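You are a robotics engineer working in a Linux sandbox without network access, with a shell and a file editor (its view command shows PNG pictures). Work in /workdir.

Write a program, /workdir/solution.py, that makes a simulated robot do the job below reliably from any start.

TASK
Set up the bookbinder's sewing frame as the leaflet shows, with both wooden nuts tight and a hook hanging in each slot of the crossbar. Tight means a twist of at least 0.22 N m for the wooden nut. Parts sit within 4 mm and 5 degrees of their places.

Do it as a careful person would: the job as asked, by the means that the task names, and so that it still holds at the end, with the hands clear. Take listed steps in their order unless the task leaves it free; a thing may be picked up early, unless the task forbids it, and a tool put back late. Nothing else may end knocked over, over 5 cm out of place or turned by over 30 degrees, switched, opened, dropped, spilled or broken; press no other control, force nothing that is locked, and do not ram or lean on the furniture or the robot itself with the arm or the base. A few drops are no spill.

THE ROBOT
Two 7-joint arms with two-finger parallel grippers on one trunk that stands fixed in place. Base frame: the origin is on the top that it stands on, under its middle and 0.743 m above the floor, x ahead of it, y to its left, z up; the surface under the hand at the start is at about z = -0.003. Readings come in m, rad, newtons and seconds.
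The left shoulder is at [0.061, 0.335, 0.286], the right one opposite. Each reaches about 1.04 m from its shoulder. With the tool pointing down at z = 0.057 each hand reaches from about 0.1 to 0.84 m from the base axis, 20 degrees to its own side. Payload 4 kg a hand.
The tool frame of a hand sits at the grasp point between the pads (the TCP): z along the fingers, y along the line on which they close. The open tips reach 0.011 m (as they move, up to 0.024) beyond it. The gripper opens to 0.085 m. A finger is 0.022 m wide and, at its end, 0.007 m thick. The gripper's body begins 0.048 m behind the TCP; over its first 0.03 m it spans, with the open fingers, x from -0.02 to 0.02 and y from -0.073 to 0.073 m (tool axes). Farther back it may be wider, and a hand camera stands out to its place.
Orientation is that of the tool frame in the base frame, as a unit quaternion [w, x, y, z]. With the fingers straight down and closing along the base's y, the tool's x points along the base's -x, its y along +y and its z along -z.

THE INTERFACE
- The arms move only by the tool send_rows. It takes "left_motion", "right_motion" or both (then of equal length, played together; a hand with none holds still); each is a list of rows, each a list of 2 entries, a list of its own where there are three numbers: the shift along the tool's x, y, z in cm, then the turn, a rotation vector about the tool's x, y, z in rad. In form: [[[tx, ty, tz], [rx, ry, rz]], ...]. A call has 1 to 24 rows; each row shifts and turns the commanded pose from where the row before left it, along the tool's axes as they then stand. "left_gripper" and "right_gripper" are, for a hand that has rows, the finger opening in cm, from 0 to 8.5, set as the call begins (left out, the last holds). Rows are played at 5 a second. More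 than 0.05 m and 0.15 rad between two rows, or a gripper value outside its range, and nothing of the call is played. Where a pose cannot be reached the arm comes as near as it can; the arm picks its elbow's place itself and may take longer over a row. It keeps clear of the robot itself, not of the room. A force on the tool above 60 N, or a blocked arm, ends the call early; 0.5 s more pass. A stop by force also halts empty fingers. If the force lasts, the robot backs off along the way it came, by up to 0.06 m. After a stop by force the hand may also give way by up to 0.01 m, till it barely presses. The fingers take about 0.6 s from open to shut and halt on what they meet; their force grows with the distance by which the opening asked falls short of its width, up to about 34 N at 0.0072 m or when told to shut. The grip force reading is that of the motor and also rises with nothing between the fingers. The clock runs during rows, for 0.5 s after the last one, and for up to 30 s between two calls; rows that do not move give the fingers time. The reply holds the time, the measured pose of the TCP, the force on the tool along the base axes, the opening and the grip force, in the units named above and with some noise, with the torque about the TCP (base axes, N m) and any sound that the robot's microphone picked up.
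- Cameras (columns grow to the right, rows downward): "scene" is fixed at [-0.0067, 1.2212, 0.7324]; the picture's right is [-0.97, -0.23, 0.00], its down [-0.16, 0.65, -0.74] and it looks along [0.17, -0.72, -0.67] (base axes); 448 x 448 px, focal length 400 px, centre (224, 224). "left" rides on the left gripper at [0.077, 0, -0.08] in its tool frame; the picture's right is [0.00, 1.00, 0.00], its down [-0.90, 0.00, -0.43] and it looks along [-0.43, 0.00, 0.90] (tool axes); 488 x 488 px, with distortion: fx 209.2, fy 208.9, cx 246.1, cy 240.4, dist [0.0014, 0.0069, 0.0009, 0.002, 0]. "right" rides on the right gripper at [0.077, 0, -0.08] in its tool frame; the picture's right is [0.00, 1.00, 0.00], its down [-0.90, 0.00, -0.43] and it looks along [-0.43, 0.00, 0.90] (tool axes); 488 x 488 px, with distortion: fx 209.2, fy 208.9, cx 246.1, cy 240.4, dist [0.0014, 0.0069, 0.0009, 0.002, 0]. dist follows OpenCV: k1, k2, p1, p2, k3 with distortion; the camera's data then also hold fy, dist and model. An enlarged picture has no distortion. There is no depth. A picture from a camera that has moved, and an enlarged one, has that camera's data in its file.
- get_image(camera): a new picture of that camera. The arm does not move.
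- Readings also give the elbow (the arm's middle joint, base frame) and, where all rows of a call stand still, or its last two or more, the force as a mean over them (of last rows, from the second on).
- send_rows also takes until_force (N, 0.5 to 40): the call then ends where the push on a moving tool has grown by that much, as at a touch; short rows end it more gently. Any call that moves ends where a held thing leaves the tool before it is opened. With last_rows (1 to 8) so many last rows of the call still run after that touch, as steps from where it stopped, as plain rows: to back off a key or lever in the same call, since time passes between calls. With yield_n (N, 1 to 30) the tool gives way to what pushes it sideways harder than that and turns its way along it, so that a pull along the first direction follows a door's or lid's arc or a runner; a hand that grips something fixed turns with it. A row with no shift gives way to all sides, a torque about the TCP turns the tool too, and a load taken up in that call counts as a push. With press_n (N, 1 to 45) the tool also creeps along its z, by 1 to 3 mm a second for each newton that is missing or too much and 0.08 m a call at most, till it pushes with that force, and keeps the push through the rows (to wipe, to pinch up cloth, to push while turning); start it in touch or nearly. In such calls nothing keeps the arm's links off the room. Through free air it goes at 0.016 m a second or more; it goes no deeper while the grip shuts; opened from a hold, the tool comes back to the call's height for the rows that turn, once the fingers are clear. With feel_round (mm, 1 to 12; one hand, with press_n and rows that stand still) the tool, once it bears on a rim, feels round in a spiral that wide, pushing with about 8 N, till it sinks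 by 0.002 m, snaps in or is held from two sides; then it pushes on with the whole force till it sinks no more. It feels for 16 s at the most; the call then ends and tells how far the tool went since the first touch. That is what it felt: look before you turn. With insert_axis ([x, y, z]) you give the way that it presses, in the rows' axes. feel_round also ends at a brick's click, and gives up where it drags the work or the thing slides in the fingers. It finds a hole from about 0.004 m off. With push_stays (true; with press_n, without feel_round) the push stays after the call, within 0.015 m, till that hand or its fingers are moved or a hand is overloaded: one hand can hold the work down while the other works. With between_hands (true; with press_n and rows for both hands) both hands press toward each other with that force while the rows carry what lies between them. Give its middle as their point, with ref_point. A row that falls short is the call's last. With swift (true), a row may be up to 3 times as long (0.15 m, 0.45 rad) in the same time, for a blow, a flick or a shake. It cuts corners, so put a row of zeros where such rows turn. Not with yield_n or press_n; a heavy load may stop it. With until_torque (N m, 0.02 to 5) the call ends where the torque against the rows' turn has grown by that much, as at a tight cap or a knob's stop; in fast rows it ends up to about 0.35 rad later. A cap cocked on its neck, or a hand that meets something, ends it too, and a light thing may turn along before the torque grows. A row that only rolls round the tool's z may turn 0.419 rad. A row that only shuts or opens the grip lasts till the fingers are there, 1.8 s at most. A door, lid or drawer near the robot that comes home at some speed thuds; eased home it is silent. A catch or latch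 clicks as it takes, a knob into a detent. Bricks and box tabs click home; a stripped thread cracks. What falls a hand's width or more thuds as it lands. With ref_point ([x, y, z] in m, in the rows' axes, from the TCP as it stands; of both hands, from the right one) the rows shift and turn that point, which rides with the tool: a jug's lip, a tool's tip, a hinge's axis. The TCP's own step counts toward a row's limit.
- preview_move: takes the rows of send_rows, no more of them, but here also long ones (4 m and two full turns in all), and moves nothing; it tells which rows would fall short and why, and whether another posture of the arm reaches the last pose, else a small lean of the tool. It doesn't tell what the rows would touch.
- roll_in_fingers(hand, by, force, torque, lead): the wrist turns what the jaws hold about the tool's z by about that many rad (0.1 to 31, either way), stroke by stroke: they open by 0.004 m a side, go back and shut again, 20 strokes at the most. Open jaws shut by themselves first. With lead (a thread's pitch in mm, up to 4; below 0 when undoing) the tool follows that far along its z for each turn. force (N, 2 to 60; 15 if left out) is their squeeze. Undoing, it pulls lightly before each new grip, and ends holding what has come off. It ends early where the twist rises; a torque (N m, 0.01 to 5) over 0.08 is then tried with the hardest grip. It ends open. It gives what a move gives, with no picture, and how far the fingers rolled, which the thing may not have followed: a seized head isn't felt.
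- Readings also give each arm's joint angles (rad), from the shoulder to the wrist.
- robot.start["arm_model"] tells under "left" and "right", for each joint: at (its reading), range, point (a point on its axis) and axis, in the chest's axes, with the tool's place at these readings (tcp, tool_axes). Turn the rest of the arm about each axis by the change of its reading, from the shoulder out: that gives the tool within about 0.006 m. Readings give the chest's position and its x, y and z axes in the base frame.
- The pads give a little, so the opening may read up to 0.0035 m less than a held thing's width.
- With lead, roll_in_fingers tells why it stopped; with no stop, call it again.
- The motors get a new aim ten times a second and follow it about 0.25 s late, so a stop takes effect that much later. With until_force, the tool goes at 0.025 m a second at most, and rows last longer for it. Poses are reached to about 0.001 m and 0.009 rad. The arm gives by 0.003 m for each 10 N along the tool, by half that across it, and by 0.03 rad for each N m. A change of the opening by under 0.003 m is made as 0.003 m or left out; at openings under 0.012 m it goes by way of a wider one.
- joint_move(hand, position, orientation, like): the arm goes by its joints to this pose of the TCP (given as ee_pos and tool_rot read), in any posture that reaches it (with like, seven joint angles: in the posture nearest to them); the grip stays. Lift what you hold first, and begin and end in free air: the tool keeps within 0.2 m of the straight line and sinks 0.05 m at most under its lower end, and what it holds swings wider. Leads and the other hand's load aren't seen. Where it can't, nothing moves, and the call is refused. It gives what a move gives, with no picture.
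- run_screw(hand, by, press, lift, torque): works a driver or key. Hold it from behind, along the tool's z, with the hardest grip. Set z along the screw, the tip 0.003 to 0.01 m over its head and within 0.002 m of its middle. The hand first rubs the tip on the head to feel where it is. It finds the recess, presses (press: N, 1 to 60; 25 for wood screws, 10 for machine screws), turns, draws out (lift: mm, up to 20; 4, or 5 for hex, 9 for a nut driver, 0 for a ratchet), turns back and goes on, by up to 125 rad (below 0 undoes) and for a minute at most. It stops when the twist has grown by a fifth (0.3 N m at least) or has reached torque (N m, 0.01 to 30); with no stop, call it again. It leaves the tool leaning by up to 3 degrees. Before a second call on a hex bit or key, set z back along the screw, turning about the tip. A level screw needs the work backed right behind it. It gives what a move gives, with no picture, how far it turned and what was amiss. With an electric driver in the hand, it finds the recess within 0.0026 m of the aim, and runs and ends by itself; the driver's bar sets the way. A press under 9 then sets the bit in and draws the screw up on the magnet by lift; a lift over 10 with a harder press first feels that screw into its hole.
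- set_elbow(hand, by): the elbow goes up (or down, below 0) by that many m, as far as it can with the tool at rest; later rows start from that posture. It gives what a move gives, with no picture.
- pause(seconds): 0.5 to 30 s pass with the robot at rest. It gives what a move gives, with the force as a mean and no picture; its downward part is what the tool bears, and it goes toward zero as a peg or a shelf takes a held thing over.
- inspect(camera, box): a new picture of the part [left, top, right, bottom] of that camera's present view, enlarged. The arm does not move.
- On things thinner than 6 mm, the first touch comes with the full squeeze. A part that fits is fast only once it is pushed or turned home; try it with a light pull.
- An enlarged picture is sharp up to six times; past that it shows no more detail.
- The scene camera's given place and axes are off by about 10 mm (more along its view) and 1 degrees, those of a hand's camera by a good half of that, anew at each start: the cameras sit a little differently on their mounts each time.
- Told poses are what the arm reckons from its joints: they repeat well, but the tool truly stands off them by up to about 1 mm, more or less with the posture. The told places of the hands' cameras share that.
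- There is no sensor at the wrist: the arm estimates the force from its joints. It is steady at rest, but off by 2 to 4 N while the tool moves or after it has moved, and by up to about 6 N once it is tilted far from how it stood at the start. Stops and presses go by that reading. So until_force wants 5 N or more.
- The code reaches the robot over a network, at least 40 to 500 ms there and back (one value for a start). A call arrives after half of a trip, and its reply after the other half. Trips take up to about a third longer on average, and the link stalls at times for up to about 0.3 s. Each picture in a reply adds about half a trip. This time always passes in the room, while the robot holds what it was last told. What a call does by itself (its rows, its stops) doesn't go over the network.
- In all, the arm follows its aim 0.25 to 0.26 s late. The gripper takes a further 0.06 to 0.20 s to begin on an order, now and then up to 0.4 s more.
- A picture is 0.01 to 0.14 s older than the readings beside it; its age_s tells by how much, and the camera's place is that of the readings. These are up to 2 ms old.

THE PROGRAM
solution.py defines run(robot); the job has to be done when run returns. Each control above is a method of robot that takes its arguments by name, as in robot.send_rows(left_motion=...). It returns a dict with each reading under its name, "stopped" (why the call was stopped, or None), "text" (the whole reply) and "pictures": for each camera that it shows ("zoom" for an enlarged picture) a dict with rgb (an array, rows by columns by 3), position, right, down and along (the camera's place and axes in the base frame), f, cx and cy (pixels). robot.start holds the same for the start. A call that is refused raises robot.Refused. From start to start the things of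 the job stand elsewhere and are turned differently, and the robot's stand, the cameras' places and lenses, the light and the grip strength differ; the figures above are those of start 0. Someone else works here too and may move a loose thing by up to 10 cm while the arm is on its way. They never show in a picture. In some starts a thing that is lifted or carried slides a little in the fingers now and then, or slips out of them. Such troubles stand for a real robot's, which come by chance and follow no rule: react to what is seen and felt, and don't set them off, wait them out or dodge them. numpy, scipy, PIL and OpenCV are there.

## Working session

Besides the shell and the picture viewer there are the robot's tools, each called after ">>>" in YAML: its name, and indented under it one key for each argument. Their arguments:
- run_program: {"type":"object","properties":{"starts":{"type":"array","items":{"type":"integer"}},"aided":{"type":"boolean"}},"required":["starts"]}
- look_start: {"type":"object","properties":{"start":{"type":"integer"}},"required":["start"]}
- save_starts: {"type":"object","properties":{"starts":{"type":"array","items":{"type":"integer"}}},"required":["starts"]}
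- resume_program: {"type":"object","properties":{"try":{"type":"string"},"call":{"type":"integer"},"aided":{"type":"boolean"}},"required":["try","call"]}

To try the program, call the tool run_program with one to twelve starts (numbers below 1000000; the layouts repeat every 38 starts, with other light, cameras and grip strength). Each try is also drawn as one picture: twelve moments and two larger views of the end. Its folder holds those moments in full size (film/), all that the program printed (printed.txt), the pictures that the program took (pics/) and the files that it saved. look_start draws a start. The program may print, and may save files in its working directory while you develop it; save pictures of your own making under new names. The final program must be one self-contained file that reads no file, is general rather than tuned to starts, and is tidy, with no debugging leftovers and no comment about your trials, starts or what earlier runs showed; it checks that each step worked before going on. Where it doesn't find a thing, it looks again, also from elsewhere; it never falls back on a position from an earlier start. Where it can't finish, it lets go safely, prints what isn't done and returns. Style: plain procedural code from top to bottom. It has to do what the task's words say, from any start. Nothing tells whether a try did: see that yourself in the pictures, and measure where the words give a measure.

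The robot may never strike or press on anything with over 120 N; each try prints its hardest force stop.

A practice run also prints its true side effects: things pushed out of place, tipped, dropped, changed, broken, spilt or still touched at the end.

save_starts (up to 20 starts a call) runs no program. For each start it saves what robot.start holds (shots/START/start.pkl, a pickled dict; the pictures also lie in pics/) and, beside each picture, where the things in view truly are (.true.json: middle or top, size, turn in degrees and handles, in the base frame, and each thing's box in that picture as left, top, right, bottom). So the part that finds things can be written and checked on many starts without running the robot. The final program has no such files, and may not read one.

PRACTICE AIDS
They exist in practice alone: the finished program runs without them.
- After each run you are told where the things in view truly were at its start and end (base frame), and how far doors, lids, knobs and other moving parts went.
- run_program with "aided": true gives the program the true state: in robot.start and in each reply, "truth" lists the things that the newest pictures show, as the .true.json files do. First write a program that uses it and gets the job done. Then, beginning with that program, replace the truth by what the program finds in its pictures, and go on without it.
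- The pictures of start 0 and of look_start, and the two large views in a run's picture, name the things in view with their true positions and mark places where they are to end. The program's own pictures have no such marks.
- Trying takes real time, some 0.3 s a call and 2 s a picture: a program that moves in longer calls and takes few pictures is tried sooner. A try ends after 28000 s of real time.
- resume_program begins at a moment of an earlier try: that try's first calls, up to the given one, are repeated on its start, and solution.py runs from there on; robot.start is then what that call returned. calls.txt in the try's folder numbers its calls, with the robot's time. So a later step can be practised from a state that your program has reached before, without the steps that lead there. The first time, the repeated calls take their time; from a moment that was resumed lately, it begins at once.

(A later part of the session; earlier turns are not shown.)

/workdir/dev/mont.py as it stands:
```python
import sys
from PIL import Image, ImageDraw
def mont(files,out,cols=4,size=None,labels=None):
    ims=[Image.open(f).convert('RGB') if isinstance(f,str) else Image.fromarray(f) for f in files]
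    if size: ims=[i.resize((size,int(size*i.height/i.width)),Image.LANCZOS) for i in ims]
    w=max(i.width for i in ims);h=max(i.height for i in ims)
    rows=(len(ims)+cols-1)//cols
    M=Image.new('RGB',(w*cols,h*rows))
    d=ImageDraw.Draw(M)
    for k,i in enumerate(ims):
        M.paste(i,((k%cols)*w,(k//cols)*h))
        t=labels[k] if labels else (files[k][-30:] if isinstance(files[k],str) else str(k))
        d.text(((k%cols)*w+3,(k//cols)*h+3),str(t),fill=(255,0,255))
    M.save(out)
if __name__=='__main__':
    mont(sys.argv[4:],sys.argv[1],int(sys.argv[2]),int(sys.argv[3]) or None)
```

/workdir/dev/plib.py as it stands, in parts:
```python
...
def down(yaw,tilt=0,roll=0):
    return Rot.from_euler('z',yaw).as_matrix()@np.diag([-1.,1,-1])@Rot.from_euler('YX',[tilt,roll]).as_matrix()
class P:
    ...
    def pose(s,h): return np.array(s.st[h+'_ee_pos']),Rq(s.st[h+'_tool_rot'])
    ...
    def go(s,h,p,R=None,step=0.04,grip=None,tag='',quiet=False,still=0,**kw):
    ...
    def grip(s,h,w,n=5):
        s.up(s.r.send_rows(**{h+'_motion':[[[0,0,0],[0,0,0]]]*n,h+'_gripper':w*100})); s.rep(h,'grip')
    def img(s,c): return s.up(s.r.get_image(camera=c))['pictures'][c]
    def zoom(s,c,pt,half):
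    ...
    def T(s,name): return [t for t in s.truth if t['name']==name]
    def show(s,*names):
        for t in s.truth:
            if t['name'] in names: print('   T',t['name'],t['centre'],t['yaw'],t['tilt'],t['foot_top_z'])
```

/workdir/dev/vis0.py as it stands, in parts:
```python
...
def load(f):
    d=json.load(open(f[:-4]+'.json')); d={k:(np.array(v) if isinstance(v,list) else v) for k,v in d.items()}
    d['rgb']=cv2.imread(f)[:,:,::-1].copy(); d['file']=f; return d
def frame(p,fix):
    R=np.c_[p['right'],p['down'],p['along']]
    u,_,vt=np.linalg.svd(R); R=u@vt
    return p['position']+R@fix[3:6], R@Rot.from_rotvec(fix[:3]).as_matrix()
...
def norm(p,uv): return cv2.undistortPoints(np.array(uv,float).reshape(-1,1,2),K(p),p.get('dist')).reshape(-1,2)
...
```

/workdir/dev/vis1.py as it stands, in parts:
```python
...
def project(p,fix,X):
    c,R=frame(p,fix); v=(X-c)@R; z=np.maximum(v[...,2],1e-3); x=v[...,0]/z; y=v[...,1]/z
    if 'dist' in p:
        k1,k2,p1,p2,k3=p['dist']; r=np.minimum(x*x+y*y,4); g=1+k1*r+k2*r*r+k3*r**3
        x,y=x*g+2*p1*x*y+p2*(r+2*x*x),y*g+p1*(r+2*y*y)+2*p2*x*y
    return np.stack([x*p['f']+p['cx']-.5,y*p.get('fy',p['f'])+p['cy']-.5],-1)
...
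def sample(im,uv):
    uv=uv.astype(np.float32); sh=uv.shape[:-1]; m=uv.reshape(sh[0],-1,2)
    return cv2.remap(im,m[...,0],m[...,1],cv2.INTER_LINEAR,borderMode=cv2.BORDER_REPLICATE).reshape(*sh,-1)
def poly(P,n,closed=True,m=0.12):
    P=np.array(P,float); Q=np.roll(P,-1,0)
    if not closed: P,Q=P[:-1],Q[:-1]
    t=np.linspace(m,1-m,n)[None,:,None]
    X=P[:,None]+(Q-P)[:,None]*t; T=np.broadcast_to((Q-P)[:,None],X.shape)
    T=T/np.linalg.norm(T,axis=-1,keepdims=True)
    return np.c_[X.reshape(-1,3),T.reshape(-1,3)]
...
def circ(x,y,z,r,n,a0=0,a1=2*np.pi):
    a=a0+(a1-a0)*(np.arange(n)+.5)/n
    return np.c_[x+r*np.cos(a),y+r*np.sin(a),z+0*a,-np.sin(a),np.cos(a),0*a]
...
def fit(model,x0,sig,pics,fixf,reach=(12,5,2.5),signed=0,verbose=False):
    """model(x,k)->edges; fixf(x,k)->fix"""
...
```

View /tmp/a.png

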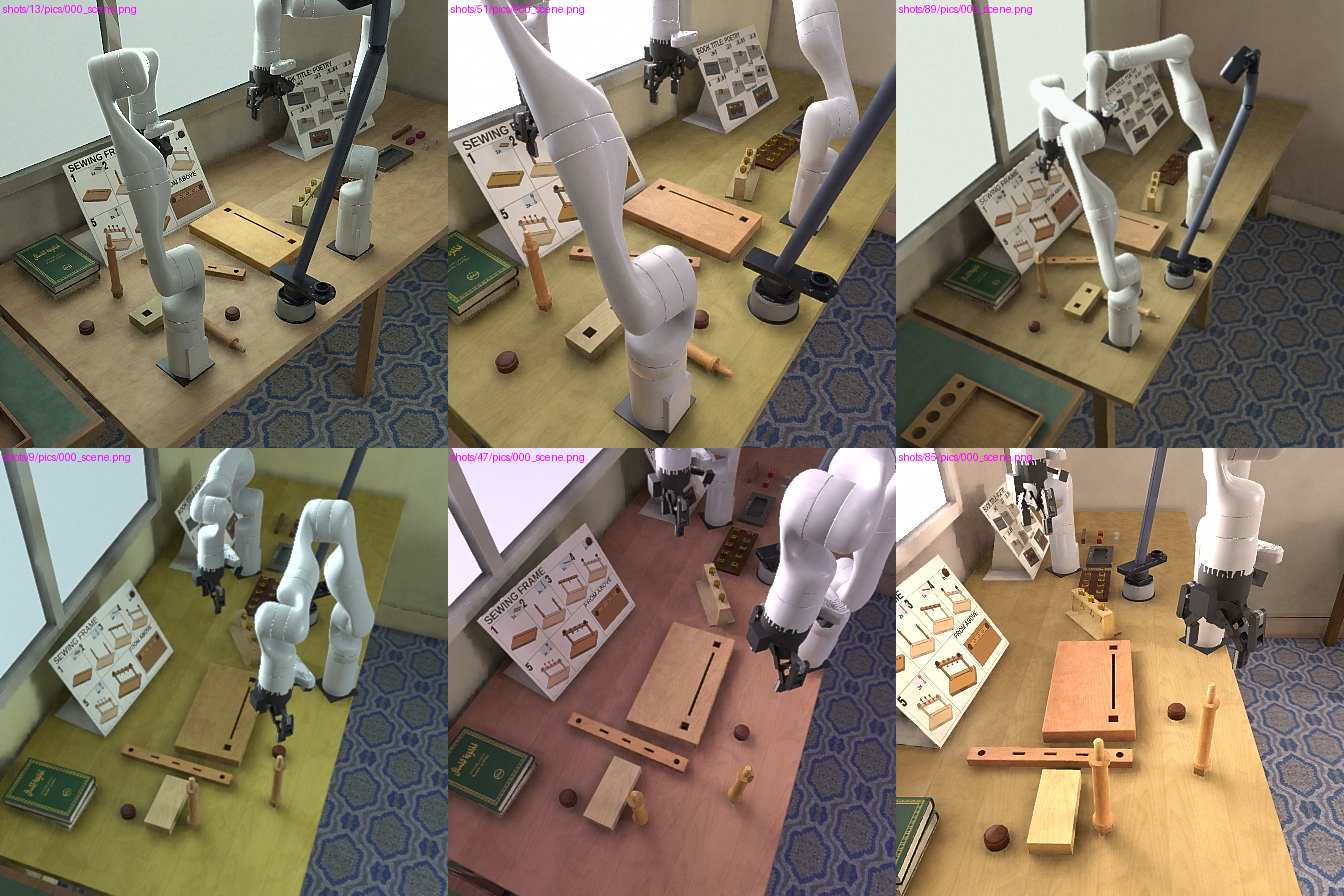

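>>> run_program:
  starts: [8]
  aided: true

```text
start 8: the program ran to its end; ended at 15 s after 9 calls; force stops 0; side effects: none; picture: runs/009_start8/film.png
truly, at the start (base frame, m): sewing frame bed middle [0.304, 0.288, 0.015], turned 167.0 degrees; frame upright middle [0.148, 0.771, 0.108], turned 93.0 degrees; frame upright middle [0.268, 0.753, 0.108], turned 130.0 degrees; crossbar middle [0.371, 0.473, 0.008], turned -9.0 degrees; tape hook middle [0.233, 0.065, 0.056], turned -70.0 degrees; tape hook middle [0.252, 0.011, 0.056], turned -70.0 degrees; tape hook middle [0.271, -0.043, 0.056], turned -70.0 degrees; wooden nut middle [0.398, 0.841, 0.011], turned -39.0 degrees; wooden nut middle [0.197, 0.609, 0.011], turned 104.0 degrees; hook stand middle [0.252, 0.011, 0.037], turned -70.0 degrees; letter o type middle [0.33, -0.149, 0.014], turned -96.0 degrees; letter a type middle [0.282, -0.144, 0.014], turned -96.0 degrees; letter p type middle [0.326, -0.191, 0.014], turned -96.0 degrees; letter e type middle [0.278, -0.186, 0.014], turned -96.0 degrees; letter r type middle [0.322, -0.233, 0.014], turned -96.0 degrees; letter g type middle [0.274, -0.229, 0.014], turned -96.0 degrees
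truly, at the end (base frame, m): sewing frame bed middle [0.304, 0.288, 0.015], turned 167.0 degrees; frame upright middle [0.148, 0.771, 0.108], turned 93.0 degrees; frame upright middle [0.268, 0.753, 0.108], turned 130.0 degrees; crossbar middle [0.371, 0.473, 0.008], turned -9.0 degrees; tape hook middle [0.233, 0.065, 0.056], turned -70.0 degrees; tape hook middle [0.252, 0.011, 0.056], turned -70.0 degrees; tape hook middle [0.271, -0.043, 0.056], turned -70.0 degrees; wooden nut middle [0.398, 0.841, 0.011], turned -39.0 degrees; wooden nut middle [0.197, 0.609, 0.011], turned 104.0 degrees; upright stand middle [0.382, 0.68, 0.014], turned -96.0 degrees; hook stand middle [0.252, 0.011, 0.037], turned -70.0 degrees; letter o type middle [0.33, -0.149, 0.014], turned -96.0 degrees; letter a type middle [0.282, -0.144, 0.014], turned -96.0 degrees; letter p type middle [0.326, -0.191, 0.014], turned -96.0 degrees; letter e type middle [0.278, -0.186, 0.014], turned -96.0 degrees; book middle [0.693, 0.727, 0.033], turned -95.0 degrees
 err [ 1.8 -0.6  1.1] [-0.0032 -0.0047  0.0013] t 5.5 p [0.4218, 0.6994, 0.3011] q [0.002, -0.189, 0.982, -0.002] F [-1.8, -1.0, 0.3] M [0.21, -0.24, 0.02] w 0.0851 ff 0.0 J [-0.712, 0.508, 0.159, 1.203, -0.084, 1.436, -2.658] None ["left joints allow a turn about the tool's z of: [6.283, -0.524]"]
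 err [-0.6 -0.6 -0.8] [ 0.0028  0.0005 -0.0019] t 9.2 p [0.4194, 0.6994, 0.2992] q [-0.001, 0.562, 0.827, 0.001] F [-0.3, 0.4, -0.5] M [-0.08, -0.03, 0.18] w 0.0851 ff 0.0 J [-0.895, 0.515, -0.169, 1.204, 0.086, 1.428, -1.211] None ["left joints allow a turn about the tool's z of: [4.887, -2.094]"]
 err [ 0.2 -0.3  0. ] [ 0.0028  0.0005 -0.0019] t 10.8 p [0.4202, 0.6997, 0.3] q [-0.001, 0.562, 0.827, 0.001] F [-1.0, -0.6, -0.3] M [0.1, -0.06, 0.24] w 0.0305 ff 0.1 J [-0.894, 0.517, -0.168, 1.199, 0.086, 1.431, -1.213] None ["left joints allow a turn about the tool's z of: [4.887, -2.094]"]
 err [ 0.5 -0.1 -0.3] [-0.0043  0.0012  0.0013] t 14.6 p [0.4205, 0.6999, 0.2997] q [0.002, 0.982, 0.189, -0.001] F [-1.6, -2.1, 1.1] M [0.44, -0.3, 0.01] w 0.0305 ff 0.0 J [-1.093, 0.572, -0.543, 1.18, 0.283, 1.468, 0.211] None ["left joints allow a turn about the tool's z of: [3.316, -3.665]"]
```

```bash
cd /workdir; python3 - <<'E'
import sys,glob; sys.path.insert(0,'/workdir/dev')
from vis1 import *
from mont import mont
ims=[]
for f in sorted(glob.glob('runs/009_start8/pics/*zoom.png')):
    p=load(f); im=cv2.resize((255*(p['rgb']/255.)**.7).astype(np.uint8),None,fx=1.5,fy=1.5)
    r=p['right']
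    for a in np.arange(-.12,.121,.02):
        for z in np.arange(-.02,.25,.02):
            u=(project(p,np.zeros(6),np.array([.42,.7,.3+z])+r*a)+.5)*1.5
            cv2.circle(im,(int(u[0]),int(u[1])),2 if abs(a)<1e-6 or abs(z)<1e-6 else 1,(255,0,0) if abs(a)<1e-6 or abs(z)<1e-6 else (0,255,0),-1)
    ims.append(im)
mont(ims,'/tmp/a.png',2)
E
```

```text
(no output)
```

View /tmp/a.png

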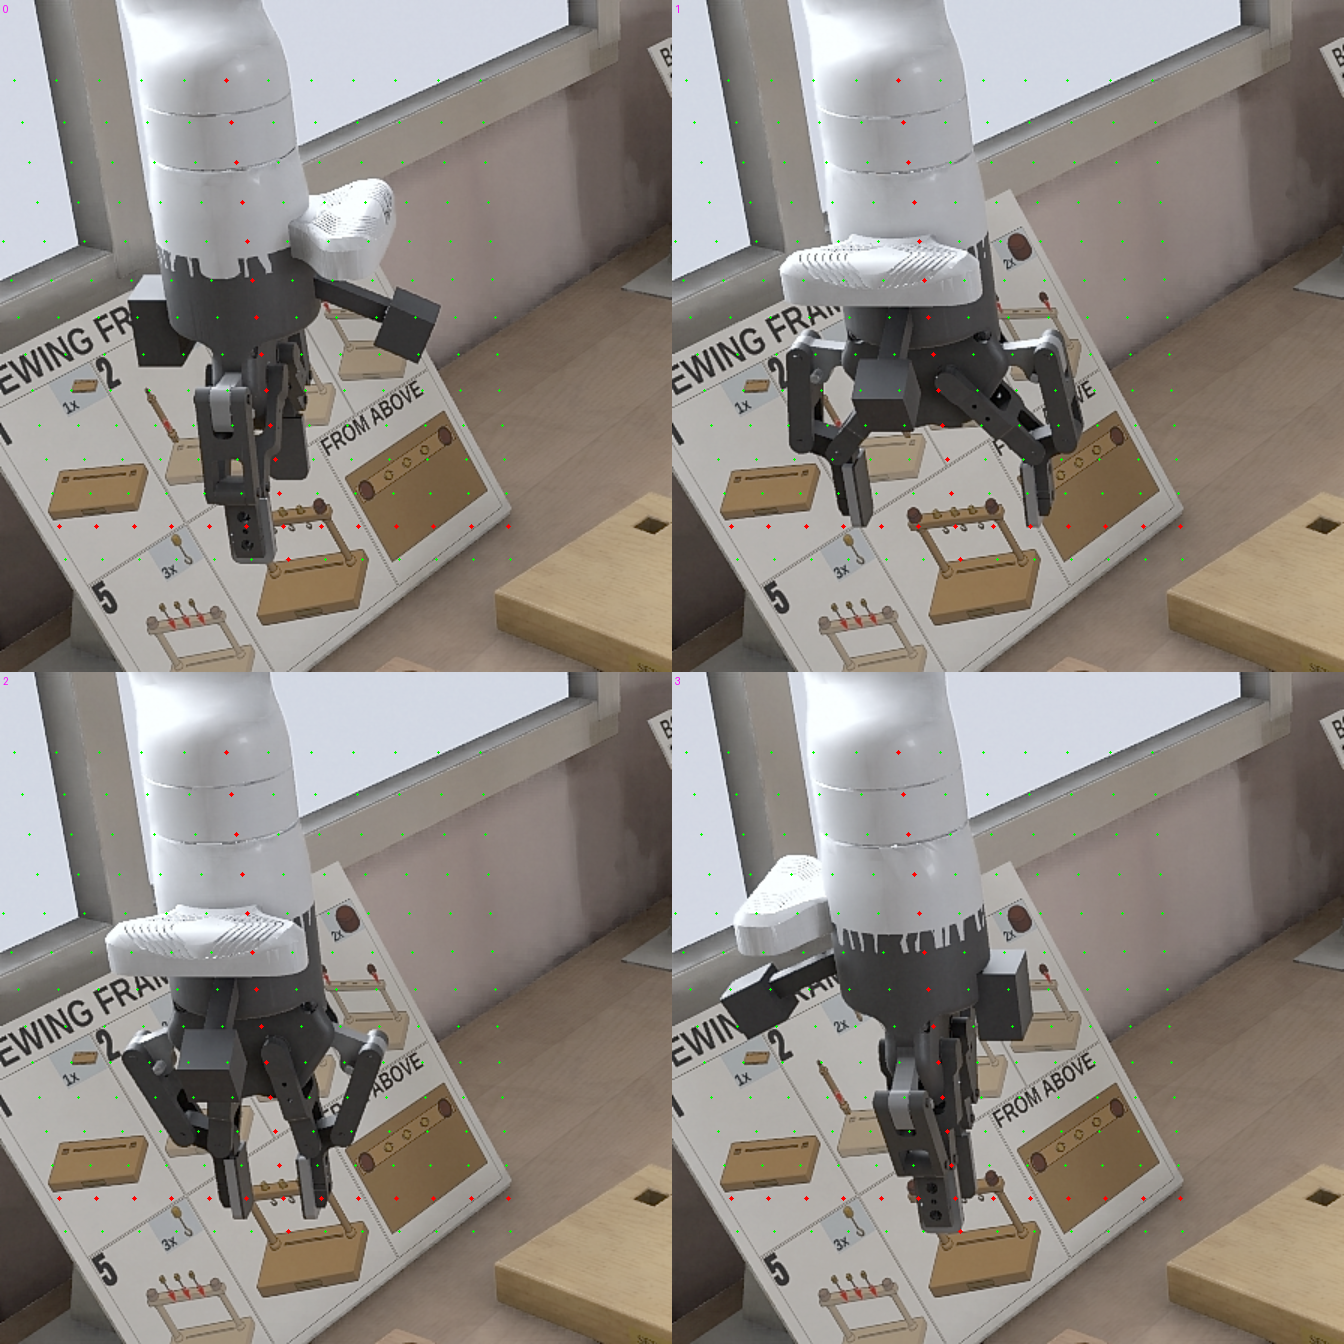

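```bash
cd /workdir; cat >> dev/vis1.py <<'E'
def rectify(p,fix,o,u,v,ur,vr,res,grid=0.005):
    U,V=np.meshgrid(np.arange(ur[0],ur[1],res),np.arange(vr[1],vr[0],-res))
    im=sample(p['rgb'],project(p,fix,np.array(o)+U[...,None]*np.array(u)+V[...,None]*np.array(v))).copy()
    for a in np.arange(np.ceil(ur[0]/grid)*grid,ur[1],grid):
        for b in np.arange(np.ceil(vr[0]/grid)*grid,vr[1],grid):
            q=(int(round((a-ur[0])/res)),int(round((vr[1]-b)/res))); cv2.circle(im,q,1,(255,0,0) if abs(a)<1e-6 or abs(b)<1e-6 else (0,255,0),-1)
    for b in np.arange(np.ceil(vr[0]/grid/2)*grid*2,vr[1],grid*2): cv2.putText(im,'%d'%round(b*1000),(0,int((vr[1]-b)/res)+4),0,.4,(255,255,255))
    return im
def lathe(prof,o,c,n=6,axis=np.array([0,0,1.])):
    out=[]; o=np.array(o,float)
    for seg in prof:
        if seg[0]=='side':
            _,r,z0,z1=seg; d=c-o; d-=axis*(d@axis); D=np.linalg.norm(d); d/=D; e=np.cross(axis,d)
            for s in (1,-1):
                q=o+d*r*r/D+s*e*r*np.sqrt(1-(r/D)**2); out.append(poly([q+axis*z0,q+axis*z1],n,False))
        else:
            _,r,z,a0,a1=seg; d=c-o; a=np.arctan2(d[1],d[0]); out.append(circ(o[0],o[1],o[2]+z,r,2*n,a+np.radians(a0),a+np.radians(a1)))
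    return np.concatenate(out)
E
cat > /tmp/t.py <<'E'
import sys; sys.path.insert(0,'/workdir/dev')
from vis1 import *
from mont import mont
fix=np.array([2.3,7.5,2,3.4,-1.6,3.5])/1000
P=[load('runs/005_start4/pics/%s_zoom.png'%n) for n in ('037','038','039')]
def model(x,k):
    c=frame(P[k],fix)[0]
    return lathe([('side',x[2],.05,.16),('side',x[3],.195,.21),('side',x[4],.181,.186)],[x[0],x[1],-.004],c,10)
x=fit(model,[.463,.722,.0135,.0075,.018],[.002,.002,.003,.003,.003],P,lambda x,k:fix,(12,6,3,2),verbose=True); print(x)
c=frame(P[0],fix)[0]; d=np.r_[x[:2]-c[:2],0]; d/=np.linalg.norm(d); e=np.cross(d,[0,0,1]); o=[x[0],x[1],-.004]
ims=[rectify(P[1],fix,o,e,[0,0,1],(-.03,.03),(-.015,.06),1.2e-4),rectify(P[2],fix,o,e,[0,0,1],(-.03,.03),(.162,.237),1.2e-4)]
p=load('runs/006_start4/pics/064_zoom.png'); c=frame(p,fix)[0]; o=np.array([.412,.606,-.004]); d=np.r_[o[:2]-c[:2],0]; d/=np.linalg.norm(d); e=np.cross(d,[0,0,1])
ims.append(rectify(p,fix,o,e,[0,0,1],(-.03,.03),(-.025,.05),1.2e-4))
p=load('runs/006_start4/pics/071_zoom.png'); a=np.radians(-122); u=[np.cos(a),np.sin(a),0]
ims.append(rectify(p,np.zeros(6),[.224,.155,0],u,[0,0,1],(-.03,.03),(.012,.105),1.5e-4))
a=np.radians(51); u=np.array([np.cos(a),np.sin(a),0]); v=np.array([-u[1],u[0],0])
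o=[.782,.538,.0175]
for n,vr in (('056',(-.035,.04)),('055',(.035,.11)),('057',(-.18,-.105))):
    ims.append(rectify(load('runs/006_start4/pics/%s_zoom.png'%n),fix,o,-v,u,(-.03,.03),vr,1.2e-4))
a=np.radians(-122); u=np.array([np.cos(a),np.sin(a),0]); v=np.array([-u[1],u[0],0])
ims.append(rectify(load('runs/006_start4/pics/076_zoom.png'),np.zeros(6),[.224,.155,.078],-v,u,(-.03,.03),(-.035,.04),1.2e-4))
mont(ims,'/tmp/a.png',4)
E
python3 /tmp/t.py
```

```text
 res px [0.19, 0.31, 0.23]
[0.4621 0.7227 0.0129 0.0076 0.0171]
```

View /tmp/a.png

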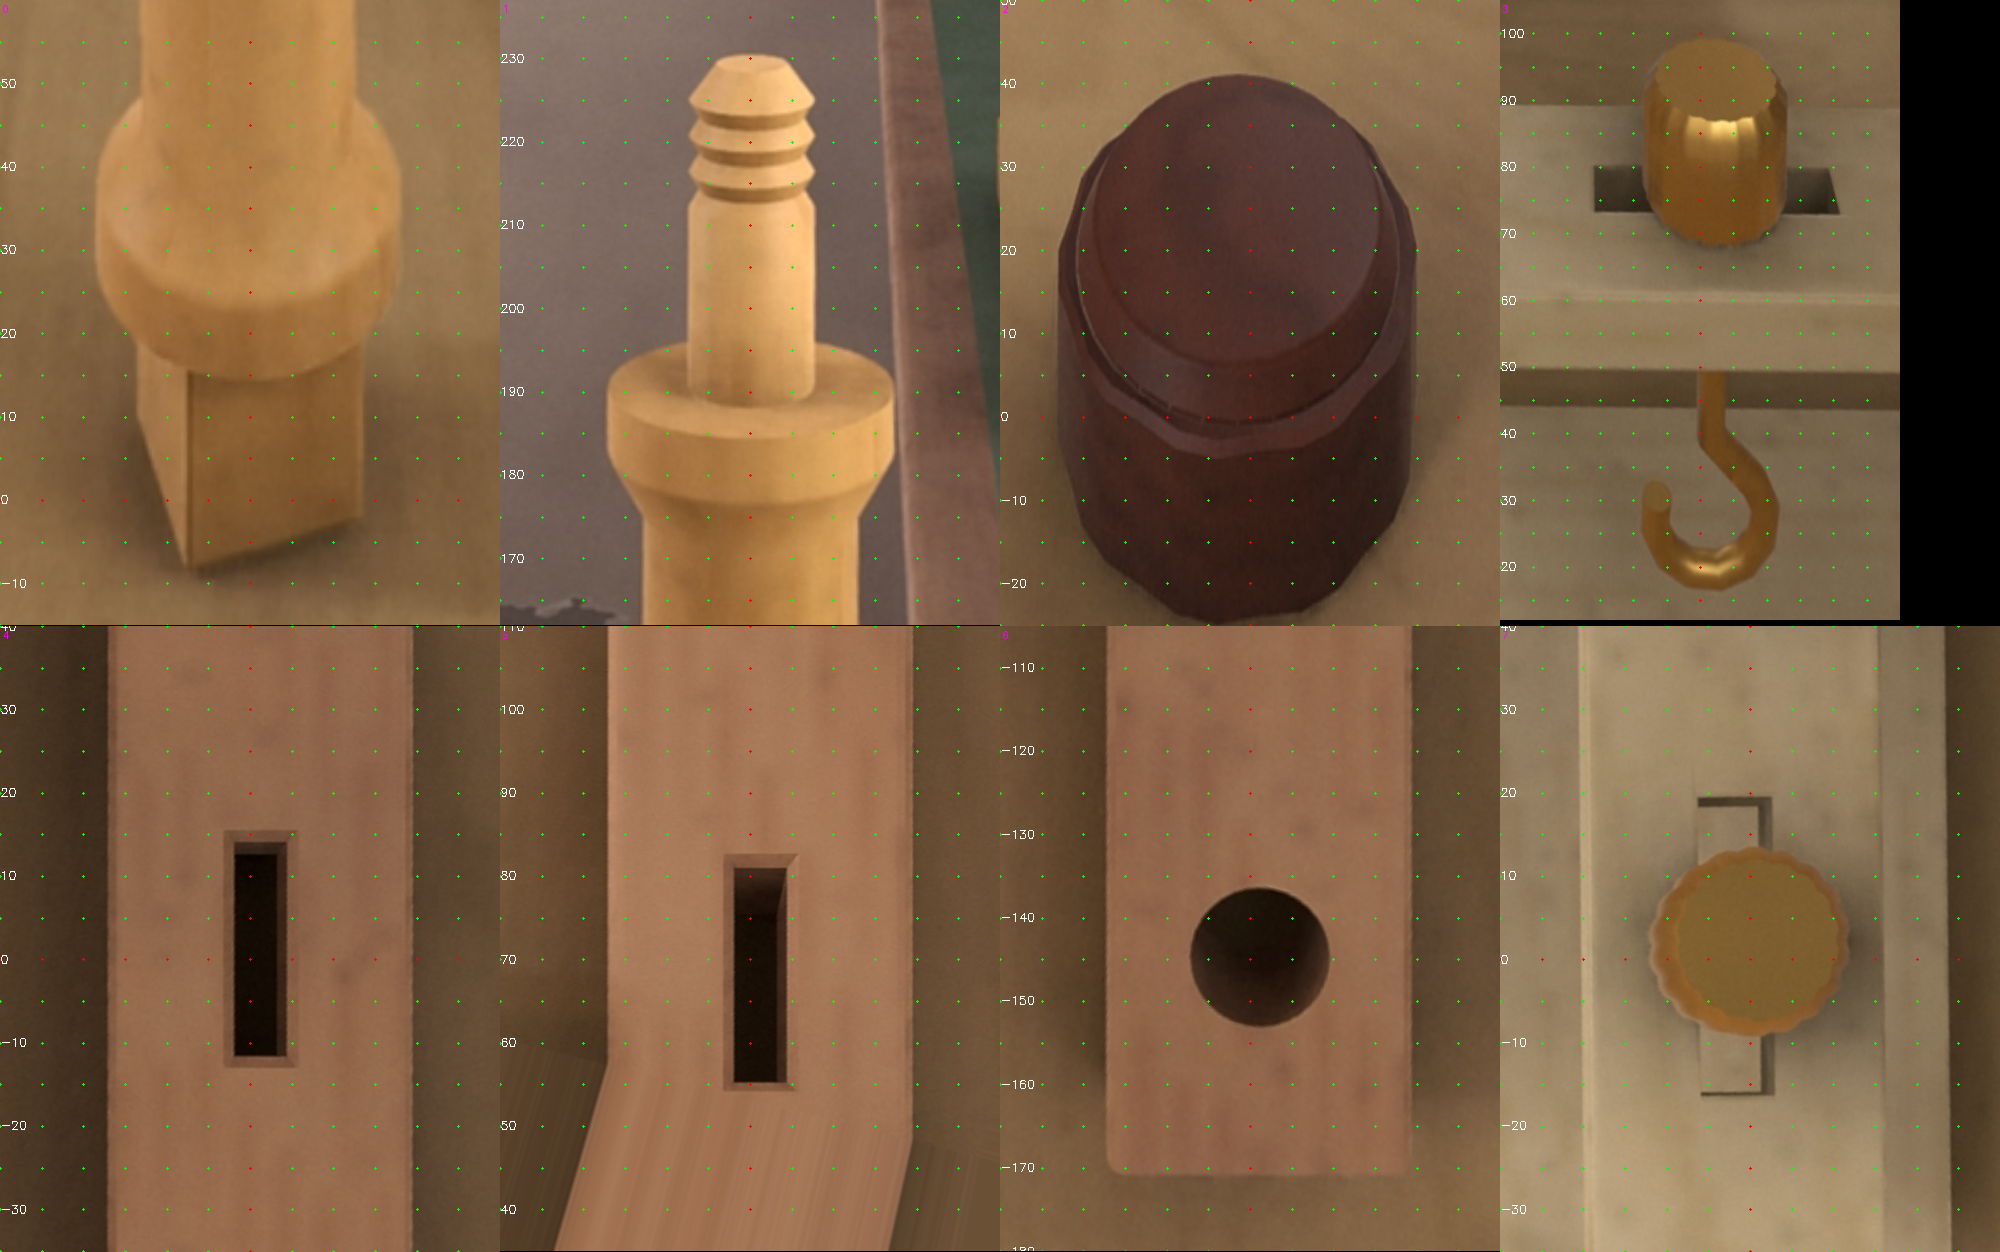

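```bash
cd /workdir; cat >> dev/plib.py <<'E'
def jm(b,h,p,R,like=None):
    q=Rot.from_matrix(R).as_quat(); kw={} if like is None else {'like':list(like)}
    b.up(b.r.joint_move(hand=h,position=list(map(float,p)),orientation=[q[3],q[0],q[1],q[2]],**kw)); p1,R1=b.pose(h)
    b.rep(h,'JM err %s %s'%((p1-p)*1000,Rot.from_matrix(R1@R.T).as_rotvec()))
def nat(h,p,yaw):
    sg=1 if h=='left' else -1; az=np.arctan2(p[1]-.333*sg,p[0]-.06); j7=(az-np.pi-yaw+np.pi)%(2*np.pi)-np.pi
    return [-az*sg,0.4,0,1.4,0,1.3,j7*sg]
def best_yaw(h,p,yaw,sym):
    return min((yaw+k*2*np.pi/sym for k in range(sym)),key=lambda y:abs(nat(h,p,y)[6]))
def jgo(b,h,p,yaw): jm(b,h,np.array(p,float),down(yaw),nat(h,p,yaw))
Z=[[0,0,0],[0,0,0]]
def rows(b,h,m,tag='',**kw):
    b.up(b.r.send_rows(**{h+'_motion':m},**kw)); b.rep(h,tag)
_rep=P.rep
def rep(s,h,tag=''):
    r=s.st
    extra=[l for l in r['text'].split('\n') if not l.startswith(('left_','right_','chest','time','left joints','right joints'))]
    print(tag,'t',r['time'],'p',r[h+'_ee_pos'],'F',r[h+'_force'],'M',r[h+'_moment'],'w',r[h+'_grip_width'],'ff',r[h+'_finger_force'],('J %s'%r[h+'_joint angles']) if tag.startswith('JM') else '',r['stopped'] or '',extra or '')
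P.rep=rep
E
cat > solution.py <<'E'
import sys; sys.path.insert(0,'/workdir/dev')
from plib import *
def run(robot):
    b=P(robot); h='left'
    bed=b.T('sewing frame bed')[0]; s=bed['size'][0]/.34; a=np.radians(bed['yaw']); u=np.array([np.cos(a),np.sin(a),0]); v=np.array([-u[1],u[0],0]); z0=bed['foot_top_z'][0]
    holes=[np.r_[bed['centre'][:2],z0+.034*s]+v*.049*s+k*u*.135*s for k in (-1,1)]
    print(s,holes)
    ups=b.T('frame upright'); b.show('frame upright')
    for k,(up,hole) in enumerate(zip(ups,holes)):
        c=np.r_[up['centre'][:2],z0+.177*s+.027]; yaw=best_yaw(h,c,np.radians(up['yaw']),4)
        jgo(b,h,np.r_[c[:2],.36],yaw)
        b.go(h,c+[0,0,.06],down(yaw),grip=.05,quiet=True); b.go(h,c,down(yaw),step=.02); b.zoom(h,c-[0,0,.06],.06)
        b.grip(h,0.0); b.show('frame upright')
        b.go(h,c+[0,0,.08],down(yaw)); b.zoom(h,c-[0,0,.0],.06); b.zoom(h,c-[0,0,.09],.03);b.show('frame upright')
        b.go(h,np.r_[c[:2],.43],down(yaw),quiet=True)
        y2=best_yaw(h,hole,a,4); t=hole+[0,0,.177*s+.027]
        jgo(b,h,np.r_[t[:2],.43],y2)
        b.go(h,t+[0,0,.012],down(y2)); b.zoom(h,hole,.03); b.zoom('scene',hole,.03); b.show('frame upright')
        rows(b,h,[[[0,0,.5],[0,0,0]]]*10,'down',until_force=8); print((b.pose(h)[0]-t)*1000)
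        rows(b,h,[Z]*10,'feel',press_n=20,feel_round=5); print((b.pose(h)[0]-t)*1000); b.show('frame upright','sewing frame bed')
        b.zoom(h,hole,.03); b.zoom('scene',hole,.03)
        rows(b,h,[Z]*10,'press',press_n=40); print((b.pose(h)[0]-t)*1000); b.show('frame upright','sewing frame bed')
        rows(b,h,[[[0,0,-.2],[0,0,0]]]*8,'pull',until_force=6); print((b.pose(h)[0]-t)*1000); b.show('frame upright','sewing frame bed')
        b.grip(h,0.05); b.go(h,t+[0,0,.08],quiet=True); b.img('scene'); b.show('frame upright','sewing frame bed')
E
```

```text
(no output)
```

>>> run_program:
  starts: [4]
  aided: true

```text
start 4: the program crashed; ended at 54 s after 23 calls; force stops 0; side effects: none; picture: runs/010_start4/film.png
truly, at the start (base frame, m): sewing frame bed middle [0.451, 0.342, 0.015], turned 133.0 degrees; frame upright middle [0.463, 0.722, 0.11], turned 68.0 degrees; frame upright middle [0.571, 0.758, 0.11], turned -169.0 degrees; crossbar middle [0.782, 0.538, 0.007], turned 51.0 degrees; tape hook middle [0.255, 0.205, 0.057], turned -122.0 degrees; tape hook middle [0.224, 0.155, 0.057], turned -122.0 degrees; tape hook middle [0.193, 0.104, 0.057], turned -122.0 degrees; wooden nut middle [0.412, 0.606, 0.01], turned -13.0 degrees; wooden nut middle [0.601, 0.622, 0.01], turned 80.0 degrees; hook stand middle [0.224, 0.155, 0.037], turned -122.0 degrees; leaflet middle [0.649, 0.044, 0.136], turned -135.0 degrees; letter o type middle [0.18, -0.05, 0.013], turned -131.0 degrees; letter a type middle [0.142, -0.017, 0.013], turned -131.0 degrees; letter p type middle [0.151, -0.084, 0.013], turned -131.0 degrees; letter e type middle [0.113, -0.051, 0.013], turned -131.0 degrees; letter r type middle [0.121, -0.118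, 0.013], turned -131.0 degrees
truly, at the end (base frame, m): sewing frame bed middle [0.451, 0.342, 0.015], turned 133.0 degrees; frame upright middle [0.511, 0.199, 0.119], turned -47.0 degrees; frame upright middle [0.571, 0.758, 0.11], turned -169.0 degrees; crossbar middle [0.782, 0.538, 0.007], turned 51.0 degrees; tape hook middle [0.255, 0.205, 0.057], turned -122.0 degrees; tape hook middle [0.224, 0.155, 0.057], turned -122.0 degrees; tape hook middle [0.193, 0.104, 0.057], turned -122.0 degrees; wooden nut middle [0.412, 0.606, 0.01], turned -13.0 degrees; wooden nut middle [0.601, 0.622, 0.01], turned 80.0 degrees; hook stand middle [0.224, 0.155, 0.037], turned -122.0 degrees; leaflet middle [0.649, 0.044, 0.136], turned -135.0 degrees; letter o type middle [0.18, -0.05, 0.013], turned -131.0 degrees; letter a type middle [0.142, -0.017, 0.013], turned -131.0 degrees; letter p type middle [0.151, -0.084, 0.013], turned -131.0 degrees; letter e type middle [0.113, -0.051, 0.013], turned -131.0 degrees; letter r type middle [0.121, -0.118, 0.013], turned -131.0 degrees
[0.451, 0.342, 0.015] 133.0 0 [-0.004, 0.033]
   T frame upright [0.513, 0.2, 0.119] -47.0 1 [0.005, 0.233]
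   T frame upright [0.571, 0.758, 0.11] -169.0 0 [-0.004, 0.224]
press t 47.9 p [0.5147, 0.2011, 0.2191] F [-11.5, 0.7, 38.1] M [0.07, 0.58, -0.14] w 0.0144 ff 19.6   
[  3.3317   0.9676 -30.4147]
   T sewing frame bed [0.451, 0.342, 0.015] 133.0 0 [-0.004, 0.033]
   T frame upright [0.513, 0.2, 0.119] -47.0 1 [0.005, 0.233]
   T frame upright [0.571, 0.758, 0.11] -169.0 0 [-0.004, 0.224]
pull t 49.1 p [0.5141, 0.2019, 0.219] F [-3.2, -3.1, -0.4] M [0.34, -0.14, -0.16] w 0.0144 ff 19.8  stopped in row 2 (left hand): the force on the tool changed by as much as was asked; the commanded pose now lies on the row's line, as far along as the tool got ["stopped in row 2 (left hand): the force on the tool changed by as much as was asked; the commanded pose now lies on the row's line, as far along as the tool got"]
[  2.7317   1.7676 -30.5147]
   T sewing frame bed [0.451, 0.342, 0.015] 133.0 0 [-0.004, 0.033]
   T frame upright [0.513, 0.2, 0.119] -47.0 1 [0.005, 0.233]
   T frame upright [0.571, 0.758, 0.11] -169.0 0 [-0.004, 0.224]
grip t 51.4 p [0.516, 0.2036, 0.2191] F [-0.2, -2.4, -1.4] M [0.43, -0.04, -0.05] w 0.0496 ff 0.1   
   T sewing frame bed [0.451, 0.342, 0.015] 133.0 0 [-0.004, 0.033]
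   T frame upright [0.511, 0.199, 0.119] -47.0 0 [0.005, 0.232]
   T frame upright [0.571, 0.758, 0.11] -169.0 0 [-0.004, 0.224]
Traceback (most recent call last):
  File "solution.py", line 11, in run
    jgo(b,h,np.r_[c[:2],.36],yaw)
    ~~~^^^^^^^^^^^^^^^^^^^^^^^^^^
  File "/workdir/dev/plib.py", line 62, in jgo
    def jgo(b,h,p,yaw): jm(b,h,np.array(p,float),down(yaw),nat(h,p,yaw))
                        ~~^^^^^^^^^^^^^^^^^^^^^^^^^^^^^^^^^^^^^^^^^^^^^^
  File "/workdir/dev/plib.py", line 55, in jm
    b.up(b.r.joint_move(hand=h,position=list(map(float,p)),orientation=[q[3],q[0],q[1],q[2]],**kw)); p1,R1=b.pose(h)
         ~~~~~~~~~~~~~~^^^^^^^^^^^^^^^^^^^^^^^^^^^^^^^^^^^^^^^^^^^^^^^^^^^^^^^^^^^^^^^^^^^^^^^^^^^
Refused: it found no way there; nothing moved
```

```bash
cd /workdir; d=$(ls -d runs/*_start4 | tail -1); cut -c1-330 $d/printed.txt; cd $d/pics; python3 /workdir/dev/mont.py /tmp/a.png 4 400 $(ls *zoom.png | head -8)
```

```text
1.0735294117647058 [array([0.5114, 0.2001, 0.0325]), array([0.3137, 0.4121, 0.0325])]
   T frame upright [0.463, 0.722, 0.11] 68.0 0 [-0.004, 0.224]
   T frame upright [0.571, 0.758, 0.11] -169.0 0 [-0.004, 0.224]
JM err [0.5 0.1 0. ] [ 0.0011 -0.0017  0.0042] t 7.3 p [0.4635, 0.7221, 0.36] F [1.2, -2.6, -0.9] M [0.43, 0.16, -0.03] w 0.0853 ff 0.1 J [-0.691, 0.639, 0.206, 0.791, -0.124, 1.721, -0.351]  
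 err [ 0.7     0.5    -0.2147] [-0.0011  0.0017 -0.0047] t 10.2 p [0.4637, 0.7225, 0.2128] F [-1.4, -0.7, -0.1] M [0.08, -0.3, -0.06] w 0.0504 ff 0.0   
grip t 13.1 p [0.4636, 0.7225, 0.2132] F [-1.3, -1.1, -0.6] M [0.14, -0.27, -0.05] w 0.0144 ff 19.9   
   T frame upright [0.464, 0.722, 0.11] 68.0 0 [-0.004, 0.224]
   T frame upright [0.571, 0.758, 0.11] -169.0 0 [-0.004, 0.224]
 err [-1.     -1.      0.2853] [ 0.      0.     -0.0003] t 14.4 p [0.462, 0.721, 0.2933] F [-0.3, -1.3, -4.5] M [0.24, -0.01, -0.12] w 0.0144 ff 19.8   
   T frame upright [0.463, 0.721, 0.19] 68.0 0 [0.076, 0.304]
   T frame upright [0.571, 0.758, 0.11] -169.0 0 [-0.004, 0.224]
JM err [-0.2683 -0.5324  0.4   ] [ 0.0029 -0.0034 -0.0023] t 20.8 p [0.5111, 0.1996, 0.4304] F [0.2, -1.1, -1.8] M [0.25, 0.17, -0.13] w 0.0144 ff 19.9 J [0.276, 0.393, -0.009, 0.969, 0.005, 1.777, 0.541]  
 err [ 0.3317 -0.2324 -0.6147] [-0.0065  0.005  -0.0005] t 22.6 p [0.5117, 0.1999, 0.2609] F [-0.5, -3.4, -1.6] M [0.69, -0.22, -0.06] w 0.0144 ff 19.7   
   T frame upright [0.511, 0.199, 0.158] -47.0 0 [0.044, 0.272]
   T frame upright [0.571, 0.758, 0.11] -169.0 0 [-0.004, 0.224]
down t 26.5 p [0.5112, 0.2001, 0.221] F [-0.6, 0.8, -2.0] M [0.12, -0.12, 0.03] w 0.0144 ff 20.4  stopped in row 10 (left hand): the force on the tool changed by as much as was asked; the commanded pose now lies on the row's line, as far along as the tool got ["stopped in row 10 (left hand): the force on the tool changed by as m
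[ -0.1683  -0.0324 -28.5147]
feel t 44.0 p [0.5142, 0.2018, 0.2192] F [-4.4, -2.3, 5.4] M [-0.05, 0.17, -0.15] w 0.0144 ff 19.9   ['the left tool went since the first touch: [0.0027, 0.002, -0.0018]']
[  2.8317   1.6676 -30.3147]
   T sewing frame bed [0.451, 0.342, 0.015] 133.0 0 [-0.004, 0.033]
   T frame upright [0.513, 0.2, 0.119] -47.0 1 [0.005, 0.233]
   T frame upright [0.571, 0.758, 0.11] -169.0 0 [-0.004, 0.224]
press t 47.9 p [0.5147, 0.2011, 0.2191] F [-11.5, 0.7, 38.1] M [0.07, 0.58, -0.14] w 0.0144 ff 19.6   
[  3.3317   0.9676 -30.4147]
   T sewing frame bed [0.451, 0.342, 0.015] 133.0 0 [-0.004, 0.033]
   T frame upright [0.513, 0.2, 0.119] -47.0 1 [0.005, 0.233]
   T frame upright [0.571, 0.758, 0.11] -169.0 0 [-0.004, 0.224]
pull t 49.1 p [0.5141, 0.2019, 0.219] F [-3.2, -3.1, -0.4] M [0.34, -0.14, -0.16] w 0.0144 ff 19.8  stopped in row 2 (left hand): the force on the tool changed by as much as was asked; the commanded pose now lies on the row's line, as far along as the tool got ["stopped in row 2 (left hand): the force on the tool changed by as m
[  2.7317   1.7676 -30.5147]
   T sewing frame bed [0.451, 0.342, 0.015] 133.0 0 [-0.004, 0.033]
   T frame upright [0.513, 0.2, 0.119] -47.0 1 [0.005, 0.233]
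   T frame upright [0.571, 0.758, 0.11] -169.0 0 [-0.004, 0.224]
grip t 51.4 p [0.516, 0.2036, 0.2191] F [-0.2, -2.4, -1.4] M [0.43, -0.04, -0.05] w 0.0496 ff 0.1   
   T sewing frame bed [0.451, 0.342, 0.015] 133.0 0 [-0.004, 0.033]
   T frame upright [0.511, 0.199, 0.119] -47.0 0 [0.005, 0.232]
   T frame upright [0.571, 0.758, 0.11] -169.0 0 [-0.004, 0.224]
Traceback (most recent call last):
  File "solution.py", line 11, in run
    jgo(b,h,np.r_[c[:2],.36],yaw)
    ~~~^^^^^^^^^^^^^^^^^^^^^^^^^^
  File "/workdir/dev/plib.py", line 62, in jgo
    def jgo(b,h,p,yaw): jm(b,h,np.array(p,float),down(yaw),nat(h,p,yaw))
                        ~~^^^^^^^^^^^^^^^^^^^^^^^^^^^^^^^^^^^^^^^^^^^^^^
  File "/workdir/dev/plib.py", line 55, in jm
    b.up(b.r.joint_move(hand=h,position=list(map(float,p)),orientation=[q[3],q[0],q[1],q[2]],**kw)); p1,R1=b.pose(h)
         ~~~~~~~~~~~~~~^^^^^^^^^^^^^^^^^^^^^^^^^^^^^^^^^^^^^^^^^^^^^^^^^^^^^^^^^^^^^^^^^^^^^^^^^^^
Refused: it found no way there; nothing moved
```

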